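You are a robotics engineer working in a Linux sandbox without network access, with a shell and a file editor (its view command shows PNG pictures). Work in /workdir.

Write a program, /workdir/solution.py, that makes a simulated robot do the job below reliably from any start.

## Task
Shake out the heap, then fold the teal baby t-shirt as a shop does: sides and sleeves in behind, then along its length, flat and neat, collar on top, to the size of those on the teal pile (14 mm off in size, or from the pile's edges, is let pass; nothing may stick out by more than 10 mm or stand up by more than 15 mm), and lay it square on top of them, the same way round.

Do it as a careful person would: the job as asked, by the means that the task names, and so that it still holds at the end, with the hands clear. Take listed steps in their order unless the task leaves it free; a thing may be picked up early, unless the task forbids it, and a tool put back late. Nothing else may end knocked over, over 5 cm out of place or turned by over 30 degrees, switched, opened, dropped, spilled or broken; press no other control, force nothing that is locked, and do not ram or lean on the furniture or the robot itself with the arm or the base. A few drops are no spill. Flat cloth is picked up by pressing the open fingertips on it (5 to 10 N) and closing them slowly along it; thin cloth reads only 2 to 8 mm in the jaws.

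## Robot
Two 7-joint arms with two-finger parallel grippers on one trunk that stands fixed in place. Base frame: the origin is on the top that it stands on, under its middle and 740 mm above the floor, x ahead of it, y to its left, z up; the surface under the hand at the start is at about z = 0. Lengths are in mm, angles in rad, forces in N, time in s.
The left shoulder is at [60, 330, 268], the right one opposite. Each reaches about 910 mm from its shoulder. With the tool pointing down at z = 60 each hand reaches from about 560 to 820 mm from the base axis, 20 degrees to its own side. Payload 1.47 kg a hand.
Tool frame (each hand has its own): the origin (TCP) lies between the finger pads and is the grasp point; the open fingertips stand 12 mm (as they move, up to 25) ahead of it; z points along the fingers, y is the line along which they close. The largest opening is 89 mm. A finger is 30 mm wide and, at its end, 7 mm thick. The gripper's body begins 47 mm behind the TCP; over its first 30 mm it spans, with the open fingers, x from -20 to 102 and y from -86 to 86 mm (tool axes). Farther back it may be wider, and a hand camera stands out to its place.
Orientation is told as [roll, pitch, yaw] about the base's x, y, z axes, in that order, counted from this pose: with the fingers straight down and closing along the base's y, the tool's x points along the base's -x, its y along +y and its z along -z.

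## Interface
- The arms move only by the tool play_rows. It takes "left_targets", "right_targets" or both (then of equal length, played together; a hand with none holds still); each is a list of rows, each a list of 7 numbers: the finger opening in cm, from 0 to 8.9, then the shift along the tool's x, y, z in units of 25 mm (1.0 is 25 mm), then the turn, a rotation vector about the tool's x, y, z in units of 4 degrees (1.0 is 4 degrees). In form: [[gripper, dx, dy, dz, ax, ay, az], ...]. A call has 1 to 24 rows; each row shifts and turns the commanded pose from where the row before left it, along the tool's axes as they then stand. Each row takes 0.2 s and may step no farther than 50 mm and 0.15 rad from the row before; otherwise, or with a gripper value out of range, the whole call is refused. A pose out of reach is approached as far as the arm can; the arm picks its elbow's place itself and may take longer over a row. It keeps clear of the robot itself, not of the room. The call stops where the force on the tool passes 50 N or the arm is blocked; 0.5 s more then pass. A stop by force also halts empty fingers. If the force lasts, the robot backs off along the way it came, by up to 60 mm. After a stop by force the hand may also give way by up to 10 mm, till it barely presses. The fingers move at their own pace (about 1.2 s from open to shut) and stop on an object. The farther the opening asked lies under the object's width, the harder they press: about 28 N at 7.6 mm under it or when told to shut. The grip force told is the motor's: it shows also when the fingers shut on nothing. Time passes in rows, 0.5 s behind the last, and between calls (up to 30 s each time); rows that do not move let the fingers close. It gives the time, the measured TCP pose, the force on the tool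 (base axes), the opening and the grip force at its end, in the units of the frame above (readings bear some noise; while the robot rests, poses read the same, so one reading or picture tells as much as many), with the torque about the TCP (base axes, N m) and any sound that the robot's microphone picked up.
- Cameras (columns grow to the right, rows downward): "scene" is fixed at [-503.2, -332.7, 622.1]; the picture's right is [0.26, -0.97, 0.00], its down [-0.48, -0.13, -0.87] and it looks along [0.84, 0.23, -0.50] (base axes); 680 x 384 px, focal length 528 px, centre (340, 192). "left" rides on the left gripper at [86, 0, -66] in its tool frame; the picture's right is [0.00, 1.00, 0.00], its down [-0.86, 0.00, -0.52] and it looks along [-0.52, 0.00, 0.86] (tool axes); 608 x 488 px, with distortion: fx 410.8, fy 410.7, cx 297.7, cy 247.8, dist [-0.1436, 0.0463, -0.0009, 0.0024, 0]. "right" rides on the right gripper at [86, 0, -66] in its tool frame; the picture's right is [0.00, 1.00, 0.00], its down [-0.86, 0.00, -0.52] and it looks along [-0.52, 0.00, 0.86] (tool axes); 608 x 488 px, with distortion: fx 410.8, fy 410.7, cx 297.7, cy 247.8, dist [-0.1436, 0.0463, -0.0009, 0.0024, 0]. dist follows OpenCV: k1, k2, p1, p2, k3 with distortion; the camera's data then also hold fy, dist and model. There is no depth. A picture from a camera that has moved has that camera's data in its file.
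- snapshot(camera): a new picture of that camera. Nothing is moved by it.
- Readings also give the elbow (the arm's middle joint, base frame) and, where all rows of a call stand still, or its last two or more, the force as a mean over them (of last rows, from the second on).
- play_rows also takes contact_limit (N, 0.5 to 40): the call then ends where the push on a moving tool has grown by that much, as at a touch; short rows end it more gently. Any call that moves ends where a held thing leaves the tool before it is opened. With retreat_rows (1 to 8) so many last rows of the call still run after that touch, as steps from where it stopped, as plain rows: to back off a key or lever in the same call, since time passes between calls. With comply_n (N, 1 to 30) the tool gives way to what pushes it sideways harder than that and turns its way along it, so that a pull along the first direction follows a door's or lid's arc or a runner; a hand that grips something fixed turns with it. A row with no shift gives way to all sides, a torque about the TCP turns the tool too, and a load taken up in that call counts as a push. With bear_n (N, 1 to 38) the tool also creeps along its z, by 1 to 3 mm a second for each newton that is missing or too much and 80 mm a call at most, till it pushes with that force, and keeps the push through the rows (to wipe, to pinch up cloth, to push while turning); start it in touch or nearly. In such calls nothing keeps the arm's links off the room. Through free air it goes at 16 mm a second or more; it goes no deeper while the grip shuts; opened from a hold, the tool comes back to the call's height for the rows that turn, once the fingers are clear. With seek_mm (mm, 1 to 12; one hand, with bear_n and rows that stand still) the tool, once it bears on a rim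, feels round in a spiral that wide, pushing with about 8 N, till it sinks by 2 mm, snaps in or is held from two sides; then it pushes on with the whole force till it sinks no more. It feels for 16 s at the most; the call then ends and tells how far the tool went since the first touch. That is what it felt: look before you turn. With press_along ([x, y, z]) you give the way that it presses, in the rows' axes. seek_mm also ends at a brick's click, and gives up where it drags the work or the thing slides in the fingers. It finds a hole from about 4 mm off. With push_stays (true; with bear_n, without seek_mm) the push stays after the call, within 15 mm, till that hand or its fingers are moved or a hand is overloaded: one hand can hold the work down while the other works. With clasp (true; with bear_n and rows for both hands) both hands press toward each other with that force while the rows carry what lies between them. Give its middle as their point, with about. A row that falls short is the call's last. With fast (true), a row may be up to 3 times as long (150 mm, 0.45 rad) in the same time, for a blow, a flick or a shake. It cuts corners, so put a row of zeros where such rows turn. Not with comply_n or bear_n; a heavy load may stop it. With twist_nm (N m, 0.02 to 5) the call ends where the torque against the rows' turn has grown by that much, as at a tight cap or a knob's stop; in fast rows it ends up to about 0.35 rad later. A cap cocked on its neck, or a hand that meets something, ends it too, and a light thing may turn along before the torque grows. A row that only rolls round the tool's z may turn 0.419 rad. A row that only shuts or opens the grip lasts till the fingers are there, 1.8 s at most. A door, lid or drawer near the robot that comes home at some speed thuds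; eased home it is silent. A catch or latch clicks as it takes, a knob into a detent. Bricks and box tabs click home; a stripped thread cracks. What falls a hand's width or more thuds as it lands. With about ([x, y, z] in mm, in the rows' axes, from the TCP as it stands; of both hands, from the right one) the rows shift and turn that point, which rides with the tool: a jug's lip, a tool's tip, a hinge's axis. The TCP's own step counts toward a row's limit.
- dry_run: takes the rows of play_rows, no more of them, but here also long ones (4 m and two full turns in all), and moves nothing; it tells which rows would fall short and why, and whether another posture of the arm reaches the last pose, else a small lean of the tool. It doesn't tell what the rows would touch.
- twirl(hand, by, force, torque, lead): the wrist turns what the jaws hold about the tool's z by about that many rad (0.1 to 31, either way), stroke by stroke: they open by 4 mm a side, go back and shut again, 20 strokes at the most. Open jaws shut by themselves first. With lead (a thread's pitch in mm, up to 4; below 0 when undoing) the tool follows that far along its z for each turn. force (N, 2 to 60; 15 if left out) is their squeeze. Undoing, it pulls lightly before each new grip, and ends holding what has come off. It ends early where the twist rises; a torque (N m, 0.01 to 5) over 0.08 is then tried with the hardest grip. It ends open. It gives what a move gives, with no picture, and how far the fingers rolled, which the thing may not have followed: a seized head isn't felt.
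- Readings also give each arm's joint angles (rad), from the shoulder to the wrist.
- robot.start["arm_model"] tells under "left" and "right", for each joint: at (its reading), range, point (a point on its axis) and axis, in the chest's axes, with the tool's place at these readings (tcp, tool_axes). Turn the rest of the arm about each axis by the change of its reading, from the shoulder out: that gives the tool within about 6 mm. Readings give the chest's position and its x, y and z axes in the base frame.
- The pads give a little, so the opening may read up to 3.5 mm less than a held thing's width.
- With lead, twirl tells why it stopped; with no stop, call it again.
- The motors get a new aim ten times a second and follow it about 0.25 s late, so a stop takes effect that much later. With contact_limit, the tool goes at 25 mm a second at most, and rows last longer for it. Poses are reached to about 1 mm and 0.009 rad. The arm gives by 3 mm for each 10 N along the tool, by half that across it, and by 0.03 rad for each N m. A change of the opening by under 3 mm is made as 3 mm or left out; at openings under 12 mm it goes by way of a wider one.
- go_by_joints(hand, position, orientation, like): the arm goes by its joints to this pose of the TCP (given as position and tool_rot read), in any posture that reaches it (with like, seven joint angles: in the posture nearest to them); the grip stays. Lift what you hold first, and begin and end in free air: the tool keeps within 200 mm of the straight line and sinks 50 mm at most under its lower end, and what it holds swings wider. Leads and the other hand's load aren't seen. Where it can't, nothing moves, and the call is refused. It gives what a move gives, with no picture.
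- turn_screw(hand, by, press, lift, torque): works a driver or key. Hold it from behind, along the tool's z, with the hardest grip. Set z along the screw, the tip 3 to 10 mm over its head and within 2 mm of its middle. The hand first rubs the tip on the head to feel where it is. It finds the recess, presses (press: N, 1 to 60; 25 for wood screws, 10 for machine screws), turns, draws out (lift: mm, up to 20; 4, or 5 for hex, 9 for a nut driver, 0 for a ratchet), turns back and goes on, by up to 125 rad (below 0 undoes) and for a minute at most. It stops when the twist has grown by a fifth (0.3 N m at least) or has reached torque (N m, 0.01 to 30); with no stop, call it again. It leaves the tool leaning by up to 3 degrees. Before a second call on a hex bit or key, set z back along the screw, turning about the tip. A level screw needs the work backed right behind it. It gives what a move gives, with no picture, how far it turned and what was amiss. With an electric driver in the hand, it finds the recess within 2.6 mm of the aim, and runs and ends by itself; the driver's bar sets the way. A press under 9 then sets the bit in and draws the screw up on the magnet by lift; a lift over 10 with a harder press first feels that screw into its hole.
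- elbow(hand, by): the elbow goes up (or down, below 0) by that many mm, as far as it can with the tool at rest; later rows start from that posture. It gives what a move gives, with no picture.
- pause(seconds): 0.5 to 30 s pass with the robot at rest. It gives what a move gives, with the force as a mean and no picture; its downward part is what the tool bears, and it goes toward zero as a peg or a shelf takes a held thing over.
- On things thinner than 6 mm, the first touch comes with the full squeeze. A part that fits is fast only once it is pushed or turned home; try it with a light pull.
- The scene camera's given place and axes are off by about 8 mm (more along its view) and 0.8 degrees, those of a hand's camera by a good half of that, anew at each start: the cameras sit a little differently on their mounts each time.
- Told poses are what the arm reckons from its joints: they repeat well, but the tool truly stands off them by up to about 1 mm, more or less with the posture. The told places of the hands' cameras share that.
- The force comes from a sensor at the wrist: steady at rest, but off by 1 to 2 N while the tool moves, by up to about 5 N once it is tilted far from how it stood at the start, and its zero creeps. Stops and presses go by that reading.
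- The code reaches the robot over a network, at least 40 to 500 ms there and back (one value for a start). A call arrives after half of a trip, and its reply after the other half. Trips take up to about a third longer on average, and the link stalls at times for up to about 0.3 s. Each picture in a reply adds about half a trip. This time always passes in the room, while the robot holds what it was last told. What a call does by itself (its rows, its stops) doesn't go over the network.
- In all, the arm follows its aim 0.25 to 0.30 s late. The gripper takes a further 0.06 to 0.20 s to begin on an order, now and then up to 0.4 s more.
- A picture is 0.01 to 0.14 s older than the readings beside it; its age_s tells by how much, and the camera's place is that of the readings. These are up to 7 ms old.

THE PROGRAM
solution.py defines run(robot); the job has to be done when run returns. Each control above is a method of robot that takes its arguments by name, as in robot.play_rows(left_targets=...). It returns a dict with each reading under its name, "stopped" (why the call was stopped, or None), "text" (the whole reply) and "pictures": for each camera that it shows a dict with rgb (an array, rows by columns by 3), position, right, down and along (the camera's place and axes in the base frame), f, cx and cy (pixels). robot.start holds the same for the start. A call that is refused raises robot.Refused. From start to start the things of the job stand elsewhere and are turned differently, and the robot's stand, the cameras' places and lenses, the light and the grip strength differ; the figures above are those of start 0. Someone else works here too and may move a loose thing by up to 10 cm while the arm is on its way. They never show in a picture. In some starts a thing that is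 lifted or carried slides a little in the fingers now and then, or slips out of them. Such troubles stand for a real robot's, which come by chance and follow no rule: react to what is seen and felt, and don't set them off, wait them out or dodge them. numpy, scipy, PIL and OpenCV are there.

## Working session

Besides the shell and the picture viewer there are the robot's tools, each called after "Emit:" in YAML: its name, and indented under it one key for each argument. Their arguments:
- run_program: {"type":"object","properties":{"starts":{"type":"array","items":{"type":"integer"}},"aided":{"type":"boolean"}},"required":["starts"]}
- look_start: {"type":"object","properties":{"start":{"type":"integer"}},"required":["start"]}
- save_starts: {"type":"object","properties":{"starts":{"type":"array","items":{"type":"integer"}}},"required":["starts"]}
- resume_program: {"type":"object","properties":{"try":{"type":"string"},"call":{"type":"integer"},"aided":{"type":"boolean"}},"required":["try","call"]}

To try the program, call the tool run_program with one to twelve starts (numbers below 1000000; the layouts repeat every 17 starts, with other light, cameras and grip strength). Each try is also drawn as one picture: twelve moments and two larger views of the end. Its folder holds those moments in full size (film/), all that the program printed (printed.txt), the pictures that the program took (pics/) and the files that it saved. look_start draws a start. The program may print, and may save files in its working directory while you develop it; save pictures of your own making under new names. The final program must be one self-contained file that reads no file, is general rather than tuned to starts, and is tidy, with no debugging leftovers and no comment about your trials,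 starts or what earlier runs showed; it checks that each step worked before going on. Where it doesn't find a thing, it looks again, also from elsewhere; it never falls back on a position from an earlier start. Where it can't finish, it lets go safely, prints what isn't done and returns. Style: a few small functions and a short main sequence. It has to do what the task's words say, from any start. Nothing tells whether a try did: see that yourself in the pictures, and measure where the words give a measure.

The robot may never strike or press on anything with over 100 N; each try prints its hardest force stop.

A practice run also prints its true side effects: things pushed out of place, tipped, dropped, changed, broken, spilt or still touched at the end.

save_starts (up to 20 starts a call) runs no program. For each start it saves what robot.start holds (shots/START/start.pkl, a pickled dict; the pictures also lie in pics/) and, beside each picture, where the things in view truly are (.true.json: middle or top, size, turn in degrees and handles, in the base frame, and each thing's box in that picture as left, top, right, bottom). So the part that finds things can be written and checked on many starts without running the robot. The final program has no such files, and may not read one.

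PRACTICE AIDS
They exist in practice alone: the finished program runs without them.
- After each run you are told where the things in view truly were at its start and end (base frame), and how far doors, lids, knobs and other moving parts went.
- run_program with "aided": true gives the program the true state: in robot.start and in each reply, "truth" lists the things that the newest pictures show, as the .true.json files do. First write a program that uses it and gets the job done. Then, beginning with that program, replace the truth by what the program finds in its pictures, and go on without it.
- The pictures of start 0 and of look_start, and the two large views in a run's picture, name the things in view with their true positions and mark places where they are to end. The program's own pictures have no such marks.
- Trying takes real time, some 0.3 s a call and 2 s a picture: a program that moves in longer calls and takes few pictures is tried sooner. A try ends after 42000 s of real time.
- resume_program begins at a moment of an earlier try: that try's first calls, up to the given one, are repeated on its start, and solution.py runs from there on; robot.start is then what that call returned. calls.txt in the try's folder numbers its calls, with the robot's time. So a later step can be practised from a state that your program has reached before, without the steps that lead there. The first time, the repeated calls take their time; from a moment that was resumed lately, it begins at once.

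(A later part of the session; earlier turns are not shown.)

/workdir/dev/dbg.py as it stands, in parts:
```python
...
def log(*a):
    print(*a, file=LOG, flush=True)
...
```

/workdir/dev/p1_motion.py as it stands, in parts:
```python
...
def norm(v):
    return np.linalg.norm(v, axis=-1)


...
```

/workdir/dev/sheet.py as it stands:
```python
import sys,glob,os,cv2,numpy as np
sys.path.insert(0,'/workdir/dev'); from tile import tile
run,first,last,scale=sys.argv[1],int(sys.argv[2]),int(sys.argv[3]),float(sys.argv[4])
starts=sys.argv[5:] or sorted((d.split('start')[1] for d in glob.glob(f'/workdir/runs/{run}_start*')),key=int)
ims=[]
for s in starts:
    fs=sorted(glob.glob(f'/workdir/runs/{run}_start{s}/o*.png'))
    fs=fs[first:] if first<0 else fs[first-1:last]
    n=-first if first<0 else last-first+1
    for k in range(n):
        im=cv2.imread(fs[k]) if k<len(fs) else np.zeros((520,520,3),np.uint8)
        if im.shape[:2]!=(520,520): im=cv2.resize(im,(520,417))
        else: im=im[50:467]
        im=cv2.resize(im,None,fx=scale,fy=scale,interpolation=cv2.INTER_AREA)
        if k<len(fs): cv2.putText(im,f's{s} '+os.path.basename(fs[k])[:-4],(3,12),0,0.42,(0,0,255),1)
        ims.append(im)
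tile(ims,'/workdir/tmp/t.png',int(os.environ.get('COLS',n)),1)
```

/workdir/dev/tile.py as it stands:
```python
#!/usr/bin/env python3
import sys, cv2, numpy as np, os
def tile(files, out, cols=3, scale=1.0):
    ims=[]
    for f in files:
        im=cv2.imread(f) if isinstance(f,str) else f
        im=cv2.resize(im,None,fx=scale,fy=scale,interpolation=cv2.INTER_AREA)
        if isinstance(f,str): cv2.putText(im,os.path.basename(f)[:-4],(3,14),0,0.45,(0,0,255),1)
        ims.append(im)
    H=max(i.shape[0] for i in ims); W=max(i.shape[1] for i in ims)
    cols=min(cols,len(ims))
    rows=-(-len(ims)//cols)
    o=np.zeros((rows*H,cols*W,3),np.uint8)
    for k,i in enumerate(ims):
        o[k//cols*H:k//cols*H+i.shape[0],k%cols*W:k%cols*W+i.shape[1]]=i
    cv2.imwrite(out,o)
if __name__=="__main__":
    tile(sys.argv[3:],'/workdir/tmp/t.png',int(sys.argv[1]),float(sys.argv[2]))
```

```bash
cd /workdir; for s in 0 1 3 4 5 6 7 8 9 10 12 16; do echo "=== $s"; grep -E "^(pile|WAY|FLAT|  SETBACK|strip|hem at|packet|staged|WOULD|ON PILE|JUDGE|RELIEF|sleeves|[0-9]+ \{)" runs/034_start$s/log.txt | cut -c1-170; done
```

```text
=== 0
0 {'over': 13, 'end_lean': 35, 'land': 101, 'cruise': 102}
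pile [ 246. -573.] -9 [178. 164.] 38.0
sleeves [90. 94.] 57 127 0 hem [ 132. -173.] 93
WAY tip
sleeves [163. 234.] 33 97 0 hem [185. -24.] -5
WAY tips
sleeves [196. 210.] 6 69 239 hem [ 92. -33.] 6
WAY collar
sleeves [195. 209.] 5 8 338 hem [113. -27.] 6
FLAT
  SETBACK the left hand fell short by 38 mm | time_s: 171.7 left_position: [164.5, -127.8, 287.1] left_tool_rot: [-0.021, -0.042, 0.531] left_ft_force: [-0.4, -0.4, 0.0] 
=== 1
1 {'over': 13, 'end_lean': 35, 'land': 101, 'cruise': 102}
pile [ 182. -529.] 27 [177. 163.] 39.5
sleeves [89. 94.] 56 128 0 hem [ 132. -171.] 93
WAY tip
sleeves [156. 236.] 34 91 0 hem [210. -49.] 12
WAY tips
sleeves [202. 196.] 6 84 230 hem [105.  27.] -6
WAY collar
sleeves [204. 171.] 5 21 312 hem [108.  22.] -5
WAY hem
sleeves [152. 195.] 4 8 341 hem [90.  3.] 0
FLAT
strip [346. 162.] [87.  2.] [[-78, 71], [-79, 70], [-79, 76], [-81, 79], [-82, 80], [-79, 82], [-82, 81], [-85, 81]]
strip [346. 162.] [63.  1.] [[-79, 72], [-80, 72], [-80, 77], [-81, 79], [-81, 81], [-79, 81], [-81, 82], [-83, 82]]
hem at 46 [109.   2.]
packet [190.   4.] -175 [176. 163.]
packet [238. -23.] -10 [179. 162.]
staged [ 1. -1.] collar 0.79 bee 152.0
=== 3
3 {'over': 13, 'end_lean': 35, 'land': 101, 'cruise': 118}
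pile [ 178. -529.] -17 [178. 163.] 39.5
sleeves [89. 95.] 56 127 0 hem [ 133. -171.] 93
WAY tip
sleeves [181. 216.] 33 90 0 hem [206. -23.] 10
WAY tips
sleeves [204. 200.] 5 80 234 hem [92. 21.] -5
WAY collar
sleeves [207. 200.] 4 7 332 hem [95. 18.] -4
FLAT
strip [345. 165.] [93. 22.] [[-82, 79], [-82, 80], [-84, 83], [-83, 83], [-83, 83], [-82, 82], [-84, 81], [-85, 78]]
strip [343. 165.] [63. 22.] [[-81, 80], [-82, 81], [-83, 83], [-83, 83], [-82, 82], [-81, 81], [-84, 81], [-86, 78]]
hem at 41 [103.  19.]
packet [184.  17.] 178 [169. 171.]
packet [238. -10.] 16 [170. 170.]
packet [241. -14.] 8 [170. 170.]
staged [-7.  7.] collar 0.85 bee 145.0
ON PILE [-1. -0.] 3 0.73 beyond [-5.  9. -2.  7.]
JUDGE corners [[-73, -78], [69, -62], [79, 92], [-81, 85]] own [[79, 47], [74, -48], [4, 17], [2, -21]] neck [59.  5.] top 42.0 pile [178, -530, 30] -17
RELIEF [12. 21. 32. 57.] [ 38. -65.] true 42.0
RELIEF [12. 20. 32. 34.] [-59.  64.] true 35.0
RELIEF [14. 20. 28. 33.] [-46. -47.] true 34.0
RELIEF [14. 20. 26. 32.] [ 41. -65.] true 34.0
ON PILE [0. 0.] 4 0.79 beyond [-4.  9.  1.  6.]
JUDGE corners [[-75, -78], [69, -66], [79, 92], [-84, 83]] own [[79, 47], [77, -47], [4, 17], [3, -21]] neck [61.  6.] top 34.0 pile [178, -530, 30] -17
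=== 4
4 {'over': 13, 'end_lean': 35, 'land': 101, 'cruise': 118}
pile [ 216. -592.] -21 [180. 166.] 33.5
sleeves [89. 94.] 56 127 0 hem [ 130. -170.] 93
WAY tip
sleeves [157. 239.] 36 100 0 hem [196. -28.] -4
WAY tips
sleeves [205. 203.] 7 70 242 hem [70. -1.] 0
WAY collar
sleeves [207. 208.] 6 7 336 hem [86. -0.] 0
FLAT
strip [346. 159.] [85.  5.] [[-81, 80], [-82, 81], [-82, 81], [-80, 81], [-80, 80], [-78, 79], [-79, 78], [-79, 75]]
strip [347. 158.] [60.  4.] [[-79, 81], [-81, 81], [-81, 81], [-80, 81], [-79, 79], [-78, 78], [-79, 78], [-79, 75]]
hem at 45 [105.   4.]
packet [188.   4.] -180 [173. 165.]
packet [238. -28.] -15 [177. 170.]
packet [238. -29.] -12 [177. 170.]
=== 5
5 {'over': 13, 'end_lean': 35, 'land': 101, 'cruise': 102}
pile [ 178. -543.] -28 [179. 164.] 38.0
sleeves [103.  77.] 78 108 0 hem [  57. -111.] 21
WAY tip
sleeves [180. 200.] 38 104 0 hem [214.   7.] 0
WAY tips
sleeves [192. 203.] 8 66 246 hem [ 84. -18.] 3
WAY collar
sleeves [187. 203.] 6 29 299 hem [126.  -4.] -1
WAY hem
sleeves [198. 175.] 5 10 340 hem [92.  2.] 0
FLAT
strip [344. 162.] [93. -0.] [[-84, 78], [-82, 81], [-80, 82], [-82, 81], [-81, 81], [-80, 80], [-82, 78], [-81, 78]]
strip [347. 162.] [61. -1.] [[-85, 78], [-83, 81], [-81, 81], [-81, 81], [-81, 81], [-80, 80], [-82, 79], [-82, 78]]
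hem at 41 [102.  -1.]
packet [187.   0.] 180 [176. 170.]
packet [240. -15.] 9 [176. 170.]
staged [-2.  6.] collar 0.78 bee 148.0
ON PILE [-1. -3.] 0 0.82 beyond [-4.  9.  0.  3.]
JUDGE corners [[-69, -79], [82, -71], [81, 90], [-81, 83]] own [[78, 49], [78, -44], [-7, -42], [-7, -5]] neck [63.  2.] top 38.0 pile [179, -545, 30] -28
RELIEF [12. 22. 32. 62.] [-71. -64.] true 38.0
RELIEF [12. 22. 30. 62.] [-73. -62.] true 37.0
RELIEF [12. 22. 30. 62.] [-75. -65.] true 37.0
RELIEF [12. 22. 30. 60.] [-62.  58.] true 37.0
RELIEF [18. 27. 32. 62.] [-73. -63.] true 32.0
ON PILE [-5. -4.] 1 0.88 beyond [-5.  9.  6.  3.]
JUDGE corners [[-79, -80], [81, -73], [80, 88], [-84, 81]] own [[76, 46], [77, -47], [-9, -46], [-10, -8]] neck [60. -1.] top 32.0 pile [180, -544, 30] -26
=== 6
6 {'over': 13, 'end_lean': 35, 'land': 101, 'cruise': 102}
pile [ 202. -480.] -7 [178. 164.] 38.0
sleeves [104.  80.] 76 107 0 hem [  59. -116.] 23
WAY tip
sleeves [142. 254.] 34 89 0 hem [173. -46.] -5
WAY tips
sleeves [193. 202.] 7 69 239 hem [ 94. -23.] 5
WAY collar
sleeves [159. 160.] 29 71 0 hem [282. -99.] 43
WAY tip
sleeves [176. 224.] 37 95 0 hem [216. -28.] -11
WAY tips
sleeves [165. 230.] 28 69 0 hem [122.  38.] -20
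WAY tip
sleeves [182. 237.] 47 91 0 hem [202. -30.] -11
WAY tips
sleeves [219. 178.] 34 65 0 hem [144. -49.] 21
WAY tip
sleeves [151. 241.] 32 93 0 hem [187. -35.] -5
WAY tips
sleeves [154. 249.] 34 74 0 hem [175. -38.] -7
WAY tip
sleeves [200. 171.] 43 88 0 hem [200.  33.] -5
WAY tips
sleeves [227. 149.] 28 93 0 hem [184.  46.] -3
WAY tip
=== 7
7 {'over': 13, 'end_lean': 35, 'land': 101, 'cruise': 118}
pile [ 165. -492.] -19 [178. 163.] 36.5
sleeves [88. 94.] 57 128 0 hem [ 131. -172.] 92
WAY tip
sleeves [162. 244.] 30 97 0 hem [198. -47.] 7
WAY tips
sleeves [210. 201.] 6 68 244 hem [73.  2.] 0
WAY collar
sleeves [166. 200.] 21 53 0 hem [185.  83.] -30
WAY tip
sleeves [134. 260.] 38 78 0 hem [183. -50.] -6
WAY tips
sleeves [180. 162.] 28 75 0 hem [178. -82.] 32
WAY tip
sleeves [188. 205.] 36 86 0 hem [172.  12.] -17
WAY tips
sleeves [157. 197.] 36 85 0 hem [189.  62.] -31
WAY tip
sleeves [133. 269.] 35 154 0 hem [165. -52.] -11
WAY tips
sleeves [201. 197.] 37 83 0 hem [191.  -8.] 6
WAY tip
sleeves [154. 230.] 50 152 0 hem [179. -16.] -10
WAY tips
sleeves [152. 192.] 36 91 0 hem [190.  61.] -29
WAY tip
=== 8
8 {'over': 13, 'end_lean': 35, 'land': 101, 'cruise': 118}
pile [ 190. -510.] 26 [178. 163.] 38.0
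sleeves [107.  76.] 79 107 0 hem [  57. -112.] 23
WAY tip
sleeves [150. 235.] 36 110 0 hem [205. -31.] -2
WAY tips
sleeves [195. 197.] 7 69 240 hem [80. -6.] 1
WAY collar
sleeves [198. 204.] 5 7 344 hem [98. -6.] 1
FLAT
strip [346. 157.] [98. -6.] [[-76, 79], [-77, 80], [-79, 81], [-79, 79], [-78, 78], [-78, 78], [-80, 78], [-81, 76]]
strip [345. 157.] [60. -6.] [[-77, 80], [-78, 80], [-80, 81], [-79, 79], [-78, 78], [-78, 78], [-80, 78], [-81, 75]]
hem at 47 [107.  -5.]
packet [191.  -8.] 179 [171. 159.]
packet [239. -14.] 8 [177. 161.]
staged [-1. -3.] collar 0.81 bee 154.0
ON PILE [-2. -4.] 3 0.69 beyond [ 0. 14.  8.  7.]
JUDGE corners [[-93, 76], [-78, -78], [87, -54], [73, 99]] own [[78, 67], [75, -29], [5, 33], [0, -13]] neck [55. -3.] top 32.0 pile [191, -510, 30] 26
RELIEF [14. 24. 30. 34.] [-59. -49.] true 32.0
RELIEF [12. 22. 27. 32.] [-49.  55.] true 31.0
RELIEF [12. 22. 26. 28.] [-67.  61.] true 28.0
ON PILE [-4. -3.] 3 0.72 beyond [-0. 12.  9.  6.]
JUDGE corners [[-94, 76], [-81, -79], [86, -55], [72, 97]] own [[78, 66], [75, -30], [4, 31], [1, -15]] neck [55. -2.] top 28.0 pile [191, -510, 30] 26
=== 9
9 {'over': 13, 'end_lean': 35, 'land': 101, 'cruise': 102}
pile [ 221. -596.] 26 [179. 164.] 38.0
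sleeves [89. 95.] 55 127 0 hem [ 132. -172.] 93
WAY tip
sleeves [144. 239.] 35 94 0 hem [205. -36.] 1
WAY tips
sleeves [195. 199.] 8 72 236 hem [ 84. -12.] 2
WAY collar
sleeves [199. 206.] 6 7 338 hem [ 89. -15.] 3
FLAT
strip [345. 161.] [ 88. -25.] [[-77, 80], [-78, 83], [-79, 83], [-81, 82], [-81, 80], [-79, 79], [-80, 79], [-81, 81]]
hem at 38 [125. -21.]
packet [206. -10.] -171 [174. 164.]
packet [242. -28.] -9 [178. 168.]
staged [-1.  4.] collar 0.82 bee 156.0
ON PILE [-2. -0.] 2 0.87 beyond [-5. 13.  7.  6.]
JUDGE corners [[-93, 82], [-81, -80], [66, -60], [77, 92]] own [[79, 64], [73, -36], [-15, 24], [-11, -16]] neck [53.  5.] top 35.0 pile [222, -595, 30] 26
RELIEF [12. 22. 33. 36.] [-54.  55.] true 35.0
RELIEF [15. 22. 30. 36.] [-42. -53.] true 36.0
RELIEF [14. 21. 27. 36.] [ 45. -65.] true 36.0
RELIEF [14. 22. 27. 32.] [-42. -56.] true 30.0
ON PILE [-2.  2.] 3 0.85 beyond [-4. 14.  7.  6.]
JUDGE corners [[-94, 81], [-83, -82], [72, -58], [77, 92]] own [[80, 64], [76, -34], [-14, 24], [-10, -15]] neck [55.  5.] top 30.0 pile [222, -596, 30] 26
=== 10
10 {'over': 13, 'end_lean': 35, 'land': 101, 'cruise': 102}
pile [ 183. -534.] -4 [179. 164.] 38.0
sleeves [107.  77.] 78 105 0 hem [  58. -113.] 22
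WAY tip
sleeves [137. 232.] 37 107 0 hem [206. -31.] -5
WAY tips
sleeves [186. 195.] 7 70 246 hem [98. 33.] -9
WAY collar
  SETBACK there is no cloth in the jaws
sleeves [182. 195.] 6 65 253 hem [109.  36.] -11
WAY hem
sleeves [184. 204.] 4 10 337 hem [87.  4.] -1
FLAT
strip [342. 163.] [87. -1.] [[-87, 78], [-80, 83], [-83, 82], [-83, 82], [-81, 81], [-82, 82], [-84, 82], [-85, 82]]
strip [341. 164.] [62. -0.] [[-86, 78], [-82, 83], [-84, 83], [-82, 82], [-82, 82], [-82, 81], [-85, 82], [-85, 81]]
hem at 46 [108.  -3.]
packet [189. -19.] 172 [171. 171.]
packet [242. -20.] 8 [173. 170.]
staged [-6.  6.] collar 0.78 bee 141.0
ON PILE [ 0. -1.] 1 0.74 beyond [-3. 16.  1. 12.]
JUDGE corners [[-82, 98], [-70, -65], [69, -68], [70, 110]] own [[72, 95], [76, -19], [11, 37], [-13, 51]] neck [68. 13.] top 34.0 pile [180, -549, 30] -4
RELIEF [12. 22. 33. 38.] [-43. -62.] true 34.0
RELIEF [14. 24. 32. 38.] [-40.  68.] true 34.0
RELIEF [12. 21. 27. 32.] [ 61. -58.] true 30.0
RELIEF [10. 20. 26. 28.] [-46. -60.] true 27.0
ON PILE [-1.  2.] 2 0.75 beyond [-4. 16.  0.  9.]
JUDGE corners [[-84, 97], [-74, -65], [68, -68], [67, 114]] own [[70, 97], [77, -17], [11, 39], [-11, 53]] neck [68. 16.] top 27.0 pile [181, -549, 30] -5
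=== 12
12 {'over': 13, 'end_lean': 35, 'land': 101, 'cruise': 118}
pile [ 193. -559.] -8 [177. 163.] 38.0
sleeves [88. 96.] 56 128 0 hem [ 134. -171.] 93
WAY tip
sleeves [172. 222.] 34 100 0 hem [208. -23.] 6
WAY tips
sleeves [195. 201.] 7 79 232 hem [ 89. -10.] 2
WAY collar
  SETBACK there is no cloth in the jaws
sleeves [200. 211.] 6 78 236 hem [106.  -7.] 0
WAY hem
sleeves [180. 164.] 6 8 342 hem [88. -0.] 0
FLAT
strip [345. 153.] [87. -5.] [[-76, 78], [-75, 78], [-76, 78], [-76, 78], [-77, 76], [-75, 76], [-77, 77], [-80, 78]]
strip [348. 154.] [63. -4.] [[-77, 77], [-76, 78], [-77, 78], [-77, 78], [-77, 77], [-76, 77], [-78, 77], [-81, 76]]
hem at 48 [111.  -5.]
packet [198.  -8.] 179 [174. 158.]
packet [242. -14.] 8 [177. 162.]
staged [-1. -1.] collar 0.85 bee 153.0
ON PILE [-1. -3.] 1 0.83 beyond [0. 8. 0. 3.]
JUDGE corners [[-76, -72], [72, -69], [84, 93], [-85, 80]] own [[78, 68], [75, -35], [-14, -39], [-26, 29]] neck [61. -6.] top 34.0 pile [193, -559, 30] -8
RELIEF [15. 26. 33. 36.] [-34.  53.] true 34.0
RELIEF [15. 24. 30. 34.] [ 51. -41.] true 32.0
RELIEF [15. 22. 28. 33.] [-51. -48.] true 32.0
RELIEF [15. 22. 27. 30.] [-45.  58.] true 27.0
ON PILE [-1. -3.] 2 0.85 beyond [0. 8. 1. 2.]
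JUDGE corners [[-81, -71], [73, -69], [84, 93], [-84, 81]] own [[78, 67], [77, -36], [-13, -40], [-27, 27]] neck [62. -7.] top 27.0 pile [193, -559, 30] -8
=== 16
16 {'over': 13, 'end_lean': 35, 'land': 101, 'cruise': 118}
pile [ 230. -581.] 36 [179. 164.] 36.5
sleeves [89. 94.] 56 128 0 hem [ 133. -171.] 92
WAY tip
sleeves [157. 241.] 42 103 0 hem [208. -37.] 0
WAY tips
sleeves [207. 200.] 6 71 241 hem [76. -5.] 1
WAY collar
sleeves [206. 209.] 4 5 334 hem [94. -0.] 1
FLAT
  SETBACK the left hand fell short by 70 mm | time_s: 185.9 left_position: [136.1, -24.6, 370.2] left_tool_rot: [0.0, 0.005, -3.126] left_ft_force: [-0.3, -0.1, -0.3] lef
```

```bash
cd /workdir
fs=""; for s in 3 5 8 9 10 12; do fs="$fs $(ls runs/034_start$s/o*_judge.png | tail -1)"; done; python3 dev/tile.py 3 1 $fs; for s in 0 16; do tail -8 runs/034_start$s/log.txt | cut -c1-1500; done
```

```text
find 6 [282.  -8.] 93299 whole  hem None misfit 4.9
sleeves [195. 209.] 5 8 338 hem [113. -27.] 6
FLAT
  assign least 19 {'right': [380.0, -182.0, 0.0, 366.0], 'left': [150.0, -146.0, 0.0, 6.0]}
  SETBACK the left hand fell short by 38 mm | time_s: 171.7 left_position: [164.5, -127.8, 287.1] left_tool_rot: [-0.021, -0.042, 0.531] left_ft_force: [-0.4, -0.4, 0.0] left_wrist_torque: [0.07, -0.04, 0.03] left_gripper_width: 88.8 left_finger_force: 0.1 left_joint angles: [1.548, -0.037, -0.176, 1.915, -0.056, 1.258, -1.223] left_elbow: [70.0, 289.9, 563.1] left hand out of reach, approached as far as the arm can: row 8 (row 8: the arm would meet the other arm; short by 7.0 mm and 0.087 rad) right_position: [259.8, -460.3, 340.0] right_tool_rot: [-0.002, -0.002, 3.14] right_ft_force: [0.3, 0.0, -0.7] right_wrist_torque: [0.01, 0.03, -0.01] right_gripper_width: 88.3 right_finger_force: 0.1 right_joint angles: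 [-0.569, -0.82, -0.005, 2.381, -0.003, 1.583, -0.572] right_elbow: [-90.9, -234.0, 506.0] left joints allow a turn about the tool's z of: [1.745, 0.0] chest position: [0.1, 0.2, 268.0] chest axes: [[1.0, 0.0, 0.0], [0.0, 1.0, [1.548, -0.037, -0.176, 1.915, -0.056, 1.258, -1.223] [-0.569, -0.82, -0.005, 2.381, -0.003, 1.583, -0.572]
  SLOW m; short by 7.0 mm and 0.087 rad) right_position: [259.8, -460.3, 340.0] right_tool_rot: [-0.002, -0.002, 3.14] right_ft_force: [0.3, 0.0, -0.7] right_wrist_torque: [0.01, 0.03, -0.01] right_gripper_width: 88.3 right_finger_force: 0.1 right_joint angles: [-0.569, -0.82, -0.005, 2.381, -0.003, 1.583, -0.572] right_elbow: [-90.9, -234.0, 506.0] left joints allow a turn about the tool's z of: [1.745, 0.0] chest position: [0.1, 0.2, 268.0] chest axes: [[1.0, 0.0, 0.0], [0.0, 1.0, 0.0], [0.0, 0.0, 1.0]]
  mv t=171.7 real=1128 l cmd[150, -146, 245, 6, 0, 0, 89] got[164, -128, 287] yaw30 w88.8 F[0, 0, 0] 
  mv swing left [150, -146, 245, 6, 0, 0, 28] dt9.9 J[1.5, -0.0, -0.2, 1.9, -0.1, 1.3, -1.2] 
  mv swing left [139, -120, 415, 181, 0, 0, 28] dt2.5 J[1.3, -0.0, 0.1, 1.5, -0.0, 1.7, 1.4] 
  mv swing right [345, -189, 245, 361, 0, 0, 28] dt3.3 J[0.8, -0.6, -0.3, 2.5, -0.1, 1.2, -2.6] 
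  mv t=175.0 real=1118 l cmd[139, -120, 106, 181, 0, 0, 28] got[139, -121, 132] yaw-179 w28.1 F[-1, 0, 0] r cmd[345, -189, 106, 361, 0, 0, 28] got[345, -189, 130] yaw1 w27.6 F[0, 0, 0] 
  mv t=179.0 real=1152 r cmd[345, -175, 0, 361, 0, 0, 0] got[346, -175, 27] yaw1 w3.2 F[0, -2, 5] l cmd[138, -106, 0, 181, 0, 0, 0] got[139, -108, 27] yaw-179 w2.8 F[0, -2, 4] 
  mv t=181.6 real=1199 r cmd[342, 17, 10, 361, 0, 0, 0] got[342, 18, 34] yaw1 w3.2 F[0, 0, 0] l cmd[137, -50, 7, 181, 0, 0, 0] got[137, -51, 32] yaw-179 w2.8 F[-1, 0, 2] 
  mv t=184.0 real=1234 r cmd[341, 43, 120, 361, 0, 0, 24] got[341, 43, 145] yaw1 w24.4 F[0, 0, 0] l cmd[137, -24, 117, 181, 0, 0, 24] got[137, -24, 142] yaw-179 w23.9 F[0, 0, 0] 
  SETBACK the left hand fell short by 70 mm | time_s: 185.9 left_position: [136.1, -24.6, 370.2] left_tool_rot: [0.0, 0.005, -3.126] left_ft_force: [-0.3, -0.1, -0.3] left_wrist_torque: [0.01, -0.06, -0.01] left_gripper_width: 23.9 left_finger_force: 0.2 left_joint angles: [1.29, -0.38, 0.056, 2.009, 0.016, 1.511, 1.356] left_elbow: [40.1, 387.0, 559.9] left hand out of reach, approached as far as the arm can: row 4 (row 4: the arm would meet the other arm; short by 70.0 mm and 0.0 rad) right_position: [341.4, 43.3, 269.8] right_tool_rot: [-0.002, 0.0, 0.018] right_ft_force: [0.2, 0.1, 0.0] right_wrist_torque: [-0.03, 0.04, 0.0] right_gripper_width: 24.4 right_finger_force: 0.0 right_joint angles: [1.005, -0.031, -0.079, 1.955, -0.003, 1.218, -2.231] right_elbow: [87.0, -296.1, 563.0] left joints allow a turn about the tool's z of: [5.236, -1.745] right joints allow a turn about the tool's z of: [5.236, -0.698] chest position: [-0.2 [1.29, -0.38, 0.056, 2.009, 0.016, 1.511, 1.356] [1.005, -0.031, -0.079, 1.955, -0.003, 1.218, -2.231]
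  mv t=185.9 real=1236 l cmd[137, -24, 415, 181, 0, 0, 24] got[136, -25, 370] yaw-179 w23.9 F[0, 0, 0] r cmd[341, 43, 245, 361, 0, 0, 24] got[341, 43, 270] yaw1 w24.4 F[0, 0, 0] 
```

View /workdir/tmp/t.png

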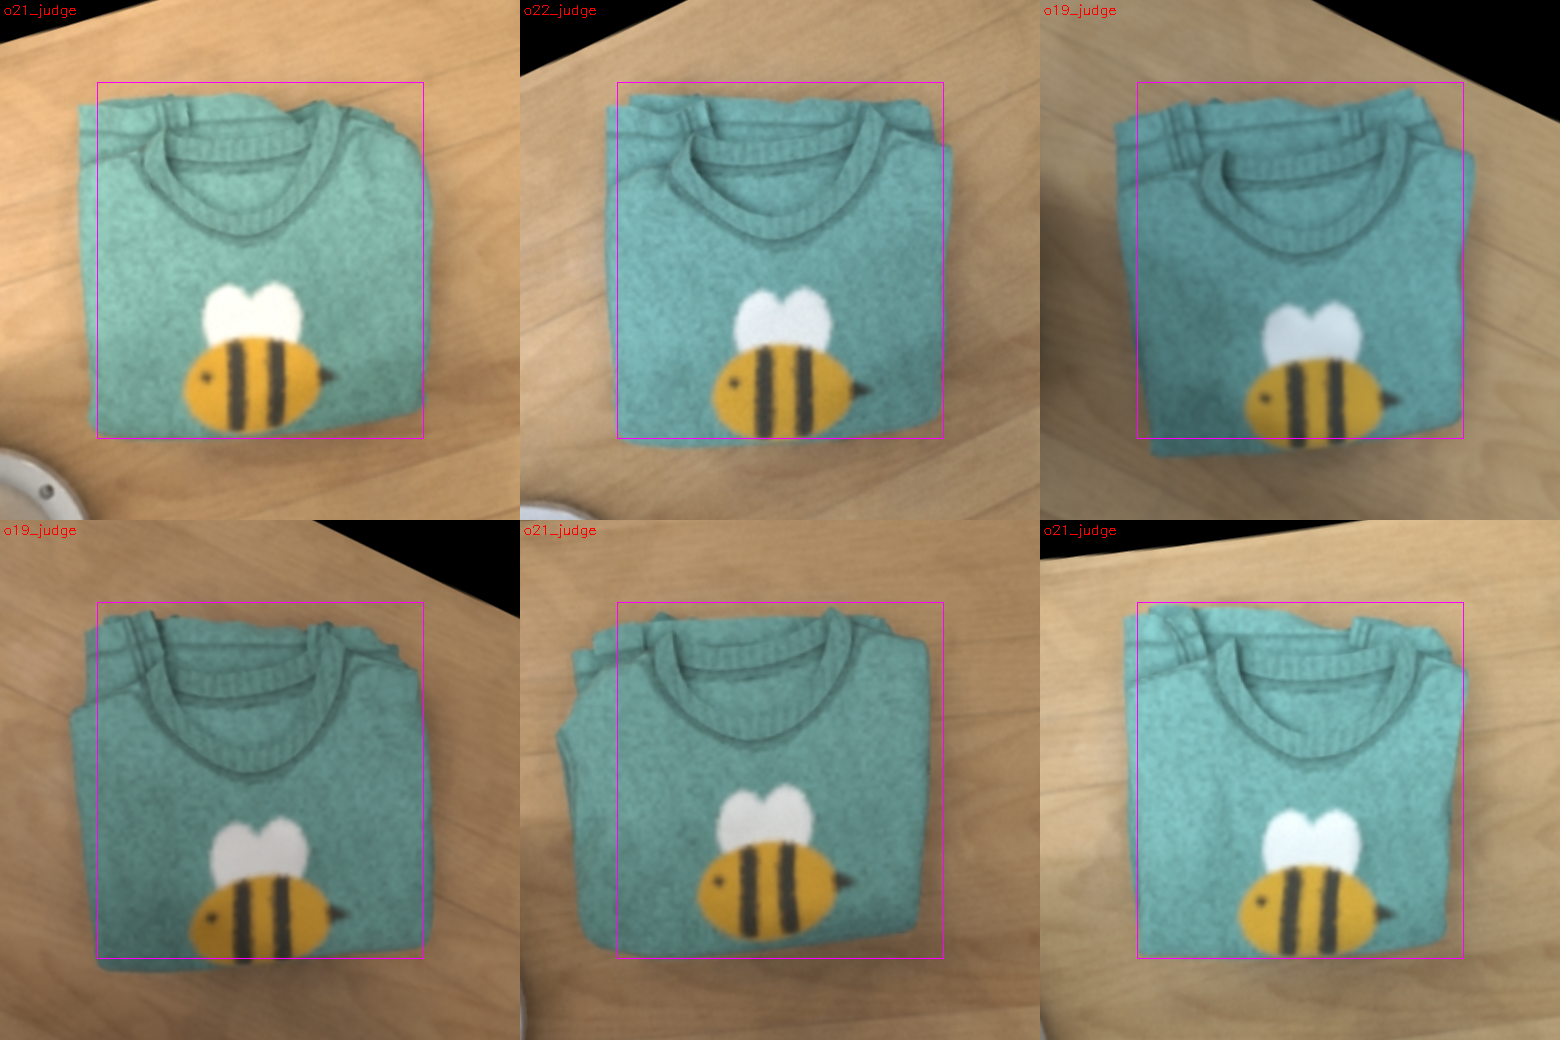

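```bash
cd /workdir; cat dev/crop.py; python3 dev/crop.py 034 staged 120 1.6
```

```text
import sys,glob,os,re,cv2,numpy as np
sys.path.insert(0,'/workdir/dev'); from tile import tile
# crop.py RUN tag[,tag] half scale : pictures of the find just before a log line beginning with tag
run,tags,half,scale=sys.argv[1],sys.argv[2].split(','),int(sys.argv[3]),float(sys.argv[4])
starts=sys.argv[5:] or sorted((d.split('start')[1] for d in glob.glob(f'/workdir/runs/{run}_start*')),key=int)
ims=[]
for s in starts:
    d=f'/workdir/runs/{run}_start{s}'
    L=open(d+'/log.txt').read().split('\n'); last=None; got={}
    for l in L:
        if l.startswith('find'): last=int(l.split()[1])
        for t in tags:
            if l.startswith(t): got[t]=last
    if not got: continue
    for t in tags:
        f=glob.glob(d+'/o%02d_*.png'%got[t]) if t in got else []
        im=cv2.imread(f[0])[260-half:260+half,260-half:260+half] if f else np.zeros((2*half,2*half,3),np.uint8)
        im=cv2.resize(im,None,fx=scale,fy=scale,interpolation=cv2.INTER_AREA if scale<1 else cv2.INTER_CUBIC)
        cv2.putText(im,f's{s} {t}',(3,12),0,0.42,(0,0,255),1); ims.append(im)
tile(ims,'/workdir/tmp/t.png',int(os.environ.get('COLS',6)),1)
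```

View /workdir/tmp/t.png

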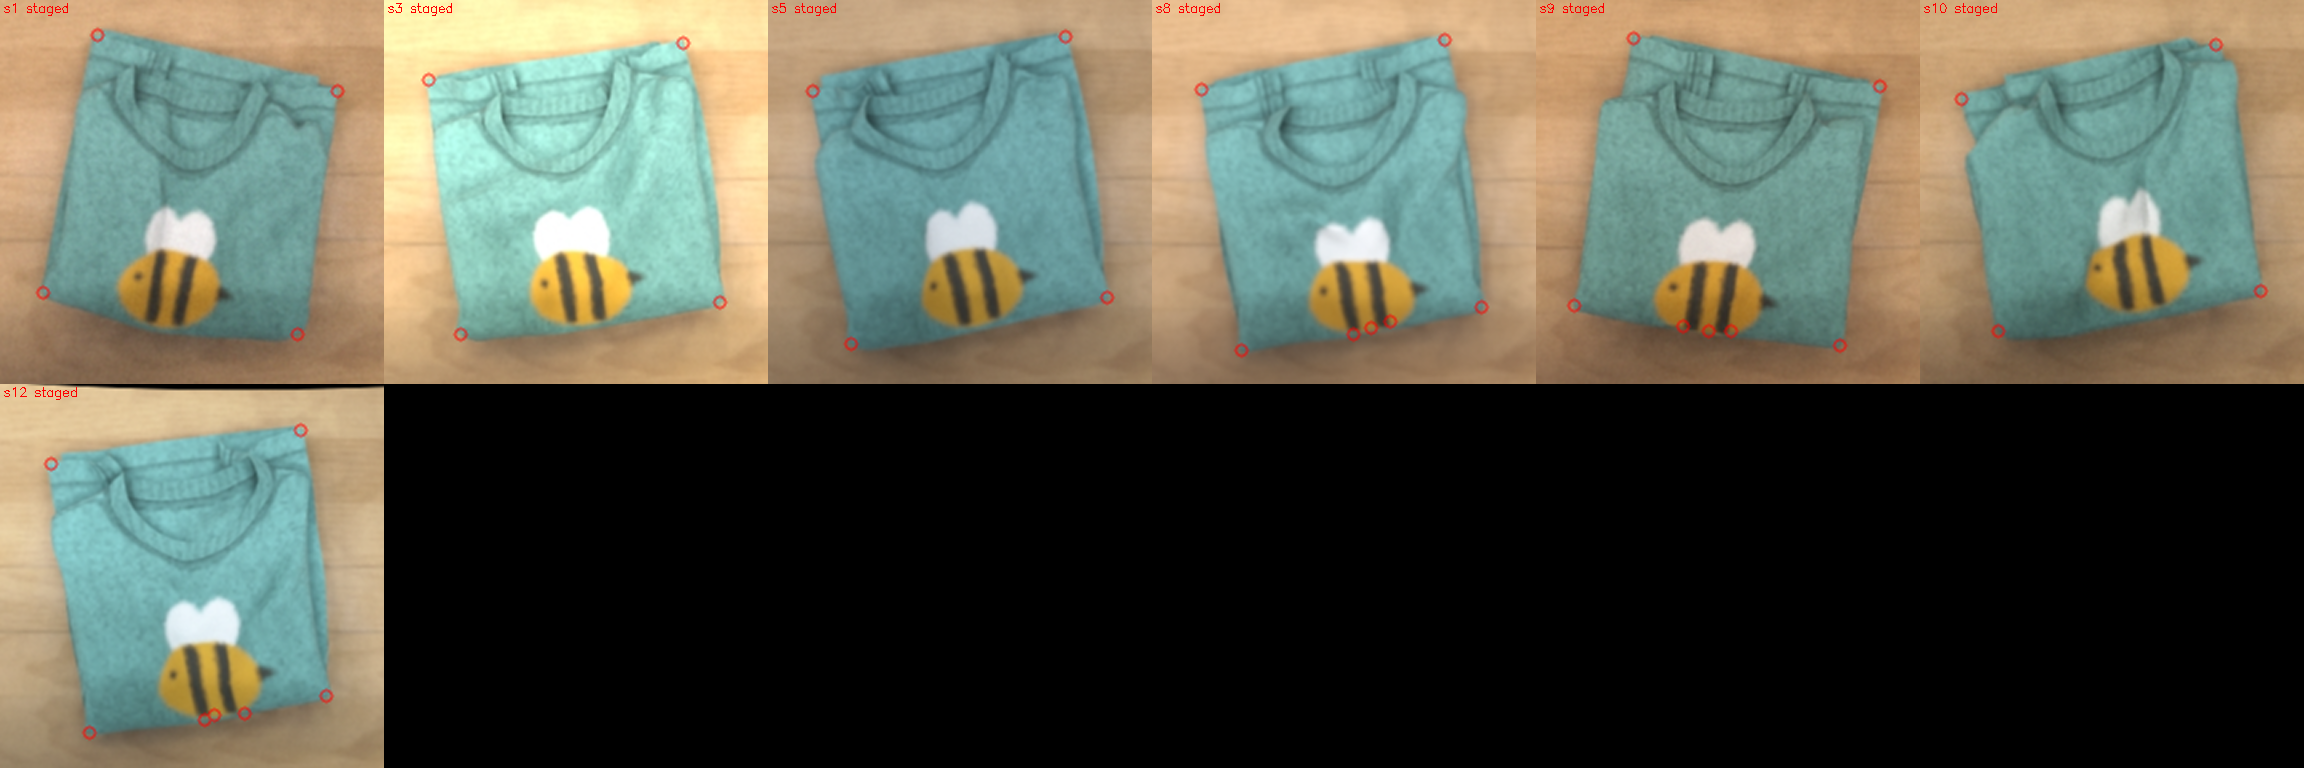

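```bash
cd /workdir; cat > dev/drag.py <<'E'
import sys,re,glob,ast,numpy as np
run=sys.argv[1]
for d in sorted(glob.glob(f'/workdir/runs/{run}_start*'),key=lambda d:int(d.split('start')[1])):
    L=open(d+'/log.txt').read().split('\n'); last=None; out=[]
    def show(tag,l):
        m=re.search(r'(\[\[.*?\]\]) (\[.*?\])',l); own=np.array(ast.literal_eval(m[1])); neck=np.array(ast.literal_eval(m[2]))
        s=own[0]-own[1]; span=np.linalg.norm(s); s=s/span; mid=(own[0]+own[1])/2
        out.append('  %-7s hem span %3.0f  neck off %4.0f  hemdir %4.0f  sleeves %s  z %s'%(tag,span,(neck-mid)@s,np.degrees(np.arctan2(s[1],s[0]))-90,((own[2:]-neck)@s).round(),own[:,2]))
    for l in L:
        if l.startswith('   truth'): last=l
        if l.startswith('staged'): show('staged',last)
        if l.startswith('T drag'): show(l.split()[1],l)
        if l.startswith('ON PILE'): show('onpile',last)
    if out: print(d.split('/')[-1],L[0]); print('\n'.join(out))
E
python3 dev/drag.py 034; grep -A14 "^staged" runs/034_start12/log.txt | cut -c1-220
```

```text
034_start1 1 {'over': 13, 'end_lean': 35, 'land': 101, 'cruise': 102}
  staged  hem span  71  neck off    8  hemdir  -20  sleeves [-24.  24.]  z [10 11  5 18]
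034_start3 3 {'over': 13, 'end_lean': 35, 'land': 101, 'cruise': 118}
  staged  hem span  82  neck off   -1  hemdir    7  sleeves [ 24. -22.]  z [14 13  8 10]
  drag0   hem span  85  neck off    1  hemdir    7  sleeves [ 24. -23.]  z [14 14  8 12]
  drag1   hem span  84  neck off   -0  hemdir  -21  sleeves [ 10. -25.]  z [27 96 46 87]
  drag2   hem span  98  neck off    4  hemdir  -20  sleeves [ 10. -27.]  z [54 50 45 51]
  onpile  hem span  96  neck off    4  hemdir  -20  sleeves [ 10. -28.]  z [53 51 45 52]
  onpile  hem span  95  neck off    6  hemdir  -18  sleeves [ 10. -28.]  z [53 48 45 52]
034_start5 5 {'over': 13, 'end_lean': 35, 'land': 101, 'cruise': 102}
  staged  hem span  89  neck off    4  hemdir   11  sleeves [-45. -12.]  z [16 12 10 13]
  drag0   hem span  89  neck off    4  hemdir   11  sleeves [-43. -12.]  z [16 11  3 13]
  drag1   hem span  89  neck off   -2  hemdir  -38  sleeves [-50. -16.]  z [ 23  93 104  73]
  drag2   hem span  92  neck off   -2  hemdir  -27  sleeves [-45.  -6.]  z [58 51 47 52]
  onpile  hem span  93  neck off   -1  hemdir  -28  sleeves [-45.  -7.]  z [56 51 49 52]
  onpile  hem span  93  neck off   -0  hemdir  -25  sleeves [-44.  -7.]  z [57 52 50 52]
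034_start8 8 {'over': 13, 'end_lean': 35, 'land': 101, 'cruise': 118}
  staged  hem span  71  neck off  -14  hemdir    9  sleeves [ 43. -11.]  z [17 15  8  9]
  drag0   hem span  70  neck off  -12  hemdir   10  sleeves [ 43. -11.]  z [17 13  9  8]
  drag1   hem span  76  neck off  -24  hemdir    4  sleeves [ 31. -19.]  z [19 88 34 85]
  drag2   hem span  92  neck off  -23  hemdir   24  sleeves [ 33. -13.]  z [54 61 45 49]
  onpile  hem span  96  neck off  -22  hemdir   24  sleeves [ 35. -12.]  z [54 61 45 49]
  onpile  hem span  96  neck off  -20  hemdir   24  sleeves [ 32. -14.]  z [54 61 45 49]
034_start9 9 {'over': 13, 'end_lean': 35, 'land': 101, 'cruise': 102}
  staged  hem span  71  neck off    6  hemdir  -12  sleeves [ 20. -36.]  z [15 16  6 11]
  drag0   hem span  68  neck off    5  hemdir  -11  sleeves [ 22. -32.]  z [15 13  5  9]
  drag1   hem span  81  neck off   -9  hemdir    6  sleeves [  6. -35.]  z [19 86 41 84]
  drag2   hem span  98  neck off  -11  hemdir   22  sleeves [ 15. -26.]  z [57 57 47 50]
  onpile  hem span 100  neck off  -10  hemdir   22  sleeves [ 14. -25.]  z [57 58 46 50]
  onpile  hem span  98  neck off  -11  hemdir   23  sleeves [ 15. -24.]  z [57 56 47 50]
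034_start10 10 {'over': 13, 'end_lean': 35, 'land': 101, 'cruise': 102}
  staged  hem span  96  neck off  -15  hemdir   11  sleeves [29. 38.]  z [11 10  6 13]
  drag0   hem span  94  neck off  -13  hemdir   11  sleeves [27. 36.]  z [11  9  5 12]
  drag1   hem span  90  neck off  -18  hemdir  -15  sleeves [19. 23.]  z [ 8 81 40 35]
  drag2   hem span 114  neck off  -26  hemdir   -1  sleeves [26. 40.]  z [38 51 53 54]
  onpile  hem span 115  neck off  -25  hemdir   -2  sleeves [25. 41.]  z [37 51 53 54]
  onpile  hem span 116  neck off  -24  hemdir   -1  sleeves [25. 41.]  z [34 50 52 53]
034_start12 12 {'over': 13, 'end_lean': 35, 'land': 101, 'cruise': 118}
  staged  hem span  86  neck off  -14  hemdir    7  sleeves [-37.  25.]  z [19 11  9  7]
  drag0   hem span  85  neck off  -12  hemdir    9  sleeves [-33.  24.]  z [19 10  4  5]
  drag1   hem span  91  neck off  -19  hemdir  -14  sleeves [-37.  23.]  z [ 17  91 105  34]
  drag2   hem span 103  neck off  -24  hemdir  -11  sleeves [-37.  31.]  z [58 58 48 45]
  onpile  hem span 103  neck off  -22  hemdir  -10  sleeves [-37.  31.]  z [58 57 49 45]
  onpile  hem span 102  neck off  -22  hemdir   -9  sleeves [-35.  31.]  z [58 55 49 47]
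staged [-1. -1.] collar 0.85 bee 153.0
  assign least 2 {'right': [252.0, -82.0, 7.0, 188.0]}
  mv t=343.1 real=2209 l cmd[187, -20, 415, 180, -20, 0, 89] got[182, -20, 426] yaw180 w88.8 F[0, 0, 1] r cmd[260, -460, 328, 180, 0, 0, 89] got[260, -460, 341] yaw-180 w88.8 F[0, 0, 0] 
  mv swing left [260, 460, 415, 180, 0, 0, 89] dt3.1 J[-0.6, -0.7, -0.0, 2.1, -0.0, 1.8, -0.6] 
  mv swing right [252, -82, 245, 188, 2, -14, 44] dt2.5 J[0.7, -0.7, 0.1, 2.6, 0.3, 1.1, 0.5] 
  mv t=349.8 real=2214 l cmd[260, 460, 328, 180, 0, 0, 89] got[260, 460, 341] yaw180 w88.8 F[0, 0, 0] r cmd[252, -82, 112, 188, 2, -14, 44] got[253, -88, 135] yaw-172 w44.4 F[0, 0, 0] 
  mv t=353.8 real=2246 r cmd[249, -61, 1, 188, 2, -14, 0] got[252, -66, 30] yaw-172 w6.9 F[1, -3, 14] 
T drag0 [[311, 48, 19], [324, -36, 10], [234, -51, 4], [211, 3, 5]] [305, -7, 7] 0.28 top 34.0
T   piles []
  mv t=360.6 real=2368 r cmd[203, -491, 125, 171, -2, -12, 0] got[202, -496, 149] yaw172 w6.0 F[0, 0, -1] 
T drag1 [[283, -455, 17], [270, -506, 91], [189, -484, 105], [177, -476, 34]] [266, -481, 75] 0.17 top 147.0
T   piles [([193, -559, 30], -8), ([201, -564, 10], -11)]
  mv t=363.7 real=2435 r cmd[184, -618, 52, 171, -5, -35, 0] got[182, -632, 72] yaw172 w6.0 F[1, 1, 1] 
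T drag2 [[280, -503, 58], [261, -604, 58], [174, -597, 48], [172, -527, 45]] [252, -574, 53] 0.29 top 76.0
T   piles [([193, -559, 30], -8), ([201, -564, 10], -11)]
```

```bash
cd /workdir; cat dev/collar.py | head -40; python3 dev/collar.py 034; COLS=8 python3 dev/sheet.py 034 5 6 0.5
```

```text
import sys,glob,re
for run in sys.argv[1:]:
  for d in sorted(glob.glob(f'/workdir/runs/{run}_start*'),key=lambda d:int(d.split('start')[1])):
    L=open(d+'/log.txt').read().split('\n')
    for i,l in enumerate(L):
        if l.startswith('WAY collar'):
            ws=[];res=''
            for m in L[i+1:]:
                if m.startswith('sleeves'): res=m; break
                if m.startswith('  mv t'):
                    g=re.findall(r'([lr]) cmd\[(-?\d+), (-?\d+), (-?\d+),[^\]]*, (\d+)\] got\[-?\d+, -?\d+, (\d+)\] yaw\S+ w([\d.]+) F\[(-?\d+), (-?\d+), (-?\d+)',m)
                    g=[x for x in g if x[4]=='0']
                    if g: ws.append(' '.join(f'{x[0]}{x[6]}/{x[9]}N' for x in g))
            print(d[-11:].split('_')[-1],re.search(r"'shoulder': (\d+)",L[0]).group(1) if 'shoulder' in L[0] else '',' | '.join(ws),'=>',res[8:42])
start0  l4.8/2N r2.3/0N | l3.9/1N r2.1/0N => [195. 209.] 5 8 338 hem [113. -27.
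start1  l1.9/0N r4.8/3N | l1.6/0N r2.4/4N => [204. 171.] 5 21 312 hem [108.  22
start3  l4.8/1N r3.9/1N | l4.8/1N r2.5/1N => [207. 200.] 4 7 332 hem [95. 18.] 
start4  l4.5/2N r2.6/1N | l3.5/1N r1.9/1N => [207. 208.] 6 7 336 hem [86. -0.] 
start5  l4.7/2N r3.2/1N | l3.2/4N r3.2/1N => [187. 203.] 6 29 299 hem [126.  -4
start6  l3.2/2N r0.0/0N | r0.0/1N | r4.4/4N | l3.2/2N r2.8/9N => [159. 160.] 29 71 0 hem [282. -99.
start7  l4.8/2N r4.0/1N | l4.0/4N r2.3/2N => [166. 200.] 21 53 0 hem [185.  83.
start8  l2.9/2N r4.4/2N | l2.3/1N r2.9/3N => [198. 204.] 5 7 344 hem [98. -6.] 
start9  l6.1/1N r2.1/1N | l2.1/1N r2.1/1N => [199. 206.] 6 7 338 hem [ 89. -15.
start10  l0.0/0N r4.9/1N | l0.0/1N | l0.0/2N => [182. 195.] 6 65 253 hem [109.  36
start12  l0.0/0N r0.0/0N | l4.8/2N r0.0/1N | r0.0/2N => [200. 211.] 6 78 236 hem [106.  -7
start16  l4.8/1N r4.8/2N | l4.8/1N r4.8/2N => [206. 209.] 4 5 334 hem [94. -0.] 
```

View /workdir/tmp/t.png

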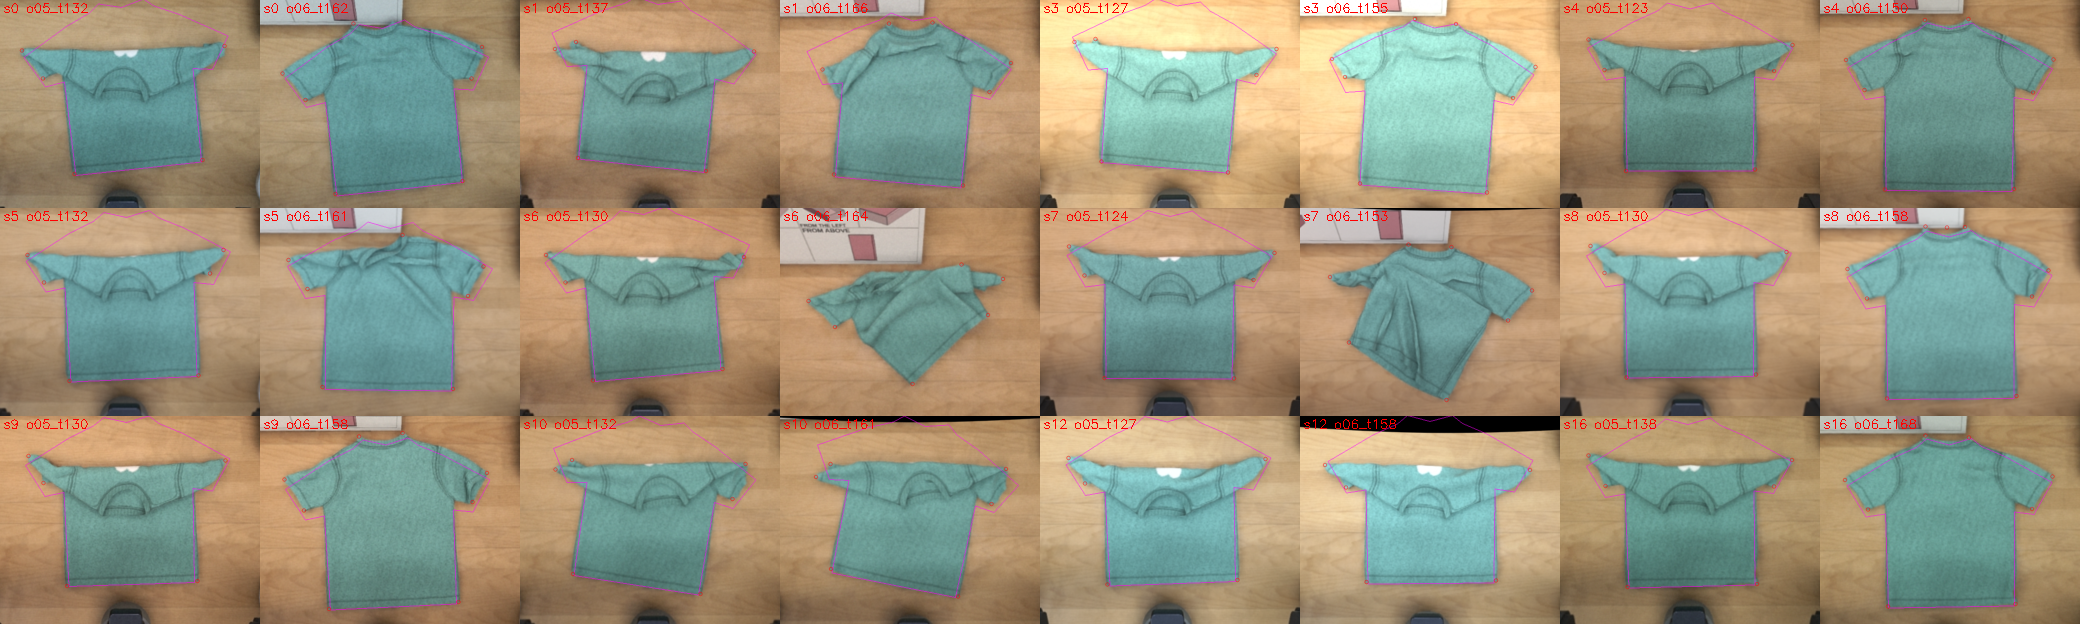

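```bash
cd /workdir; COLS=6 python3 dev/sheet.py 034 3 14 0.62 6 7; grep -E "^(WAY|  assign)" runs/034_start6/log.txt | cut -c1-140 | head -40
```

```text
WAY tip
  assign least 17 {'right': [203.0, -151.0, 0.0, 120.0]}
WAY tips
  assign least 9 {'right': [211.0, -179.0, 1.0, 262.0], 'left': [260.0, 188.0, 0.0, 82.0]}
WAY collar
  assign least 13 {'left': [264.0, 69.0, 6.0, 275.0], 'right': [244.0, -87.0, 6.0, 95.0]}
WAY tip
  assign least 33 {'left': [365.0, 179.0, 0.0, 81.0]}
WAY tips
  assign least 22 {'right': [271.0, -204.0, 0.0, 274.0], 'left': [242.0, 184.0, 0.0, 94.0]}
WAY tip
  assign least 1 {'right': [322.0, -194.0, 0.0, 110.0]}
WAY tips
  assign least 12 {'right': [220.0, -205.0, 2.0, 265.0], 'left': [256.0, 189.0, 0.0, 85.0]}
WAY tip
  assign least -5 {'right': [338.0, -193.0, 0.0, 120.0]}
WAY tips
  assign least 11 {'right': [209.0, -176.0, 1.0, 263.0], 'left': [252.0, 188.0, 0.0, 83.0]}
WAY tip
  assign least 24 {'right': [334.0, -178.0, 0.0, 136.0]}
WAY tips
  assign least 14 {'right': [201.0, -155.0, 0.0, 261.0], 'left': [257.0, 187.0, 0.0, 81.0]}
WAY tip
  assign least 15 {'right': [325.0, -174.0, 0.0, 106.0]}
```

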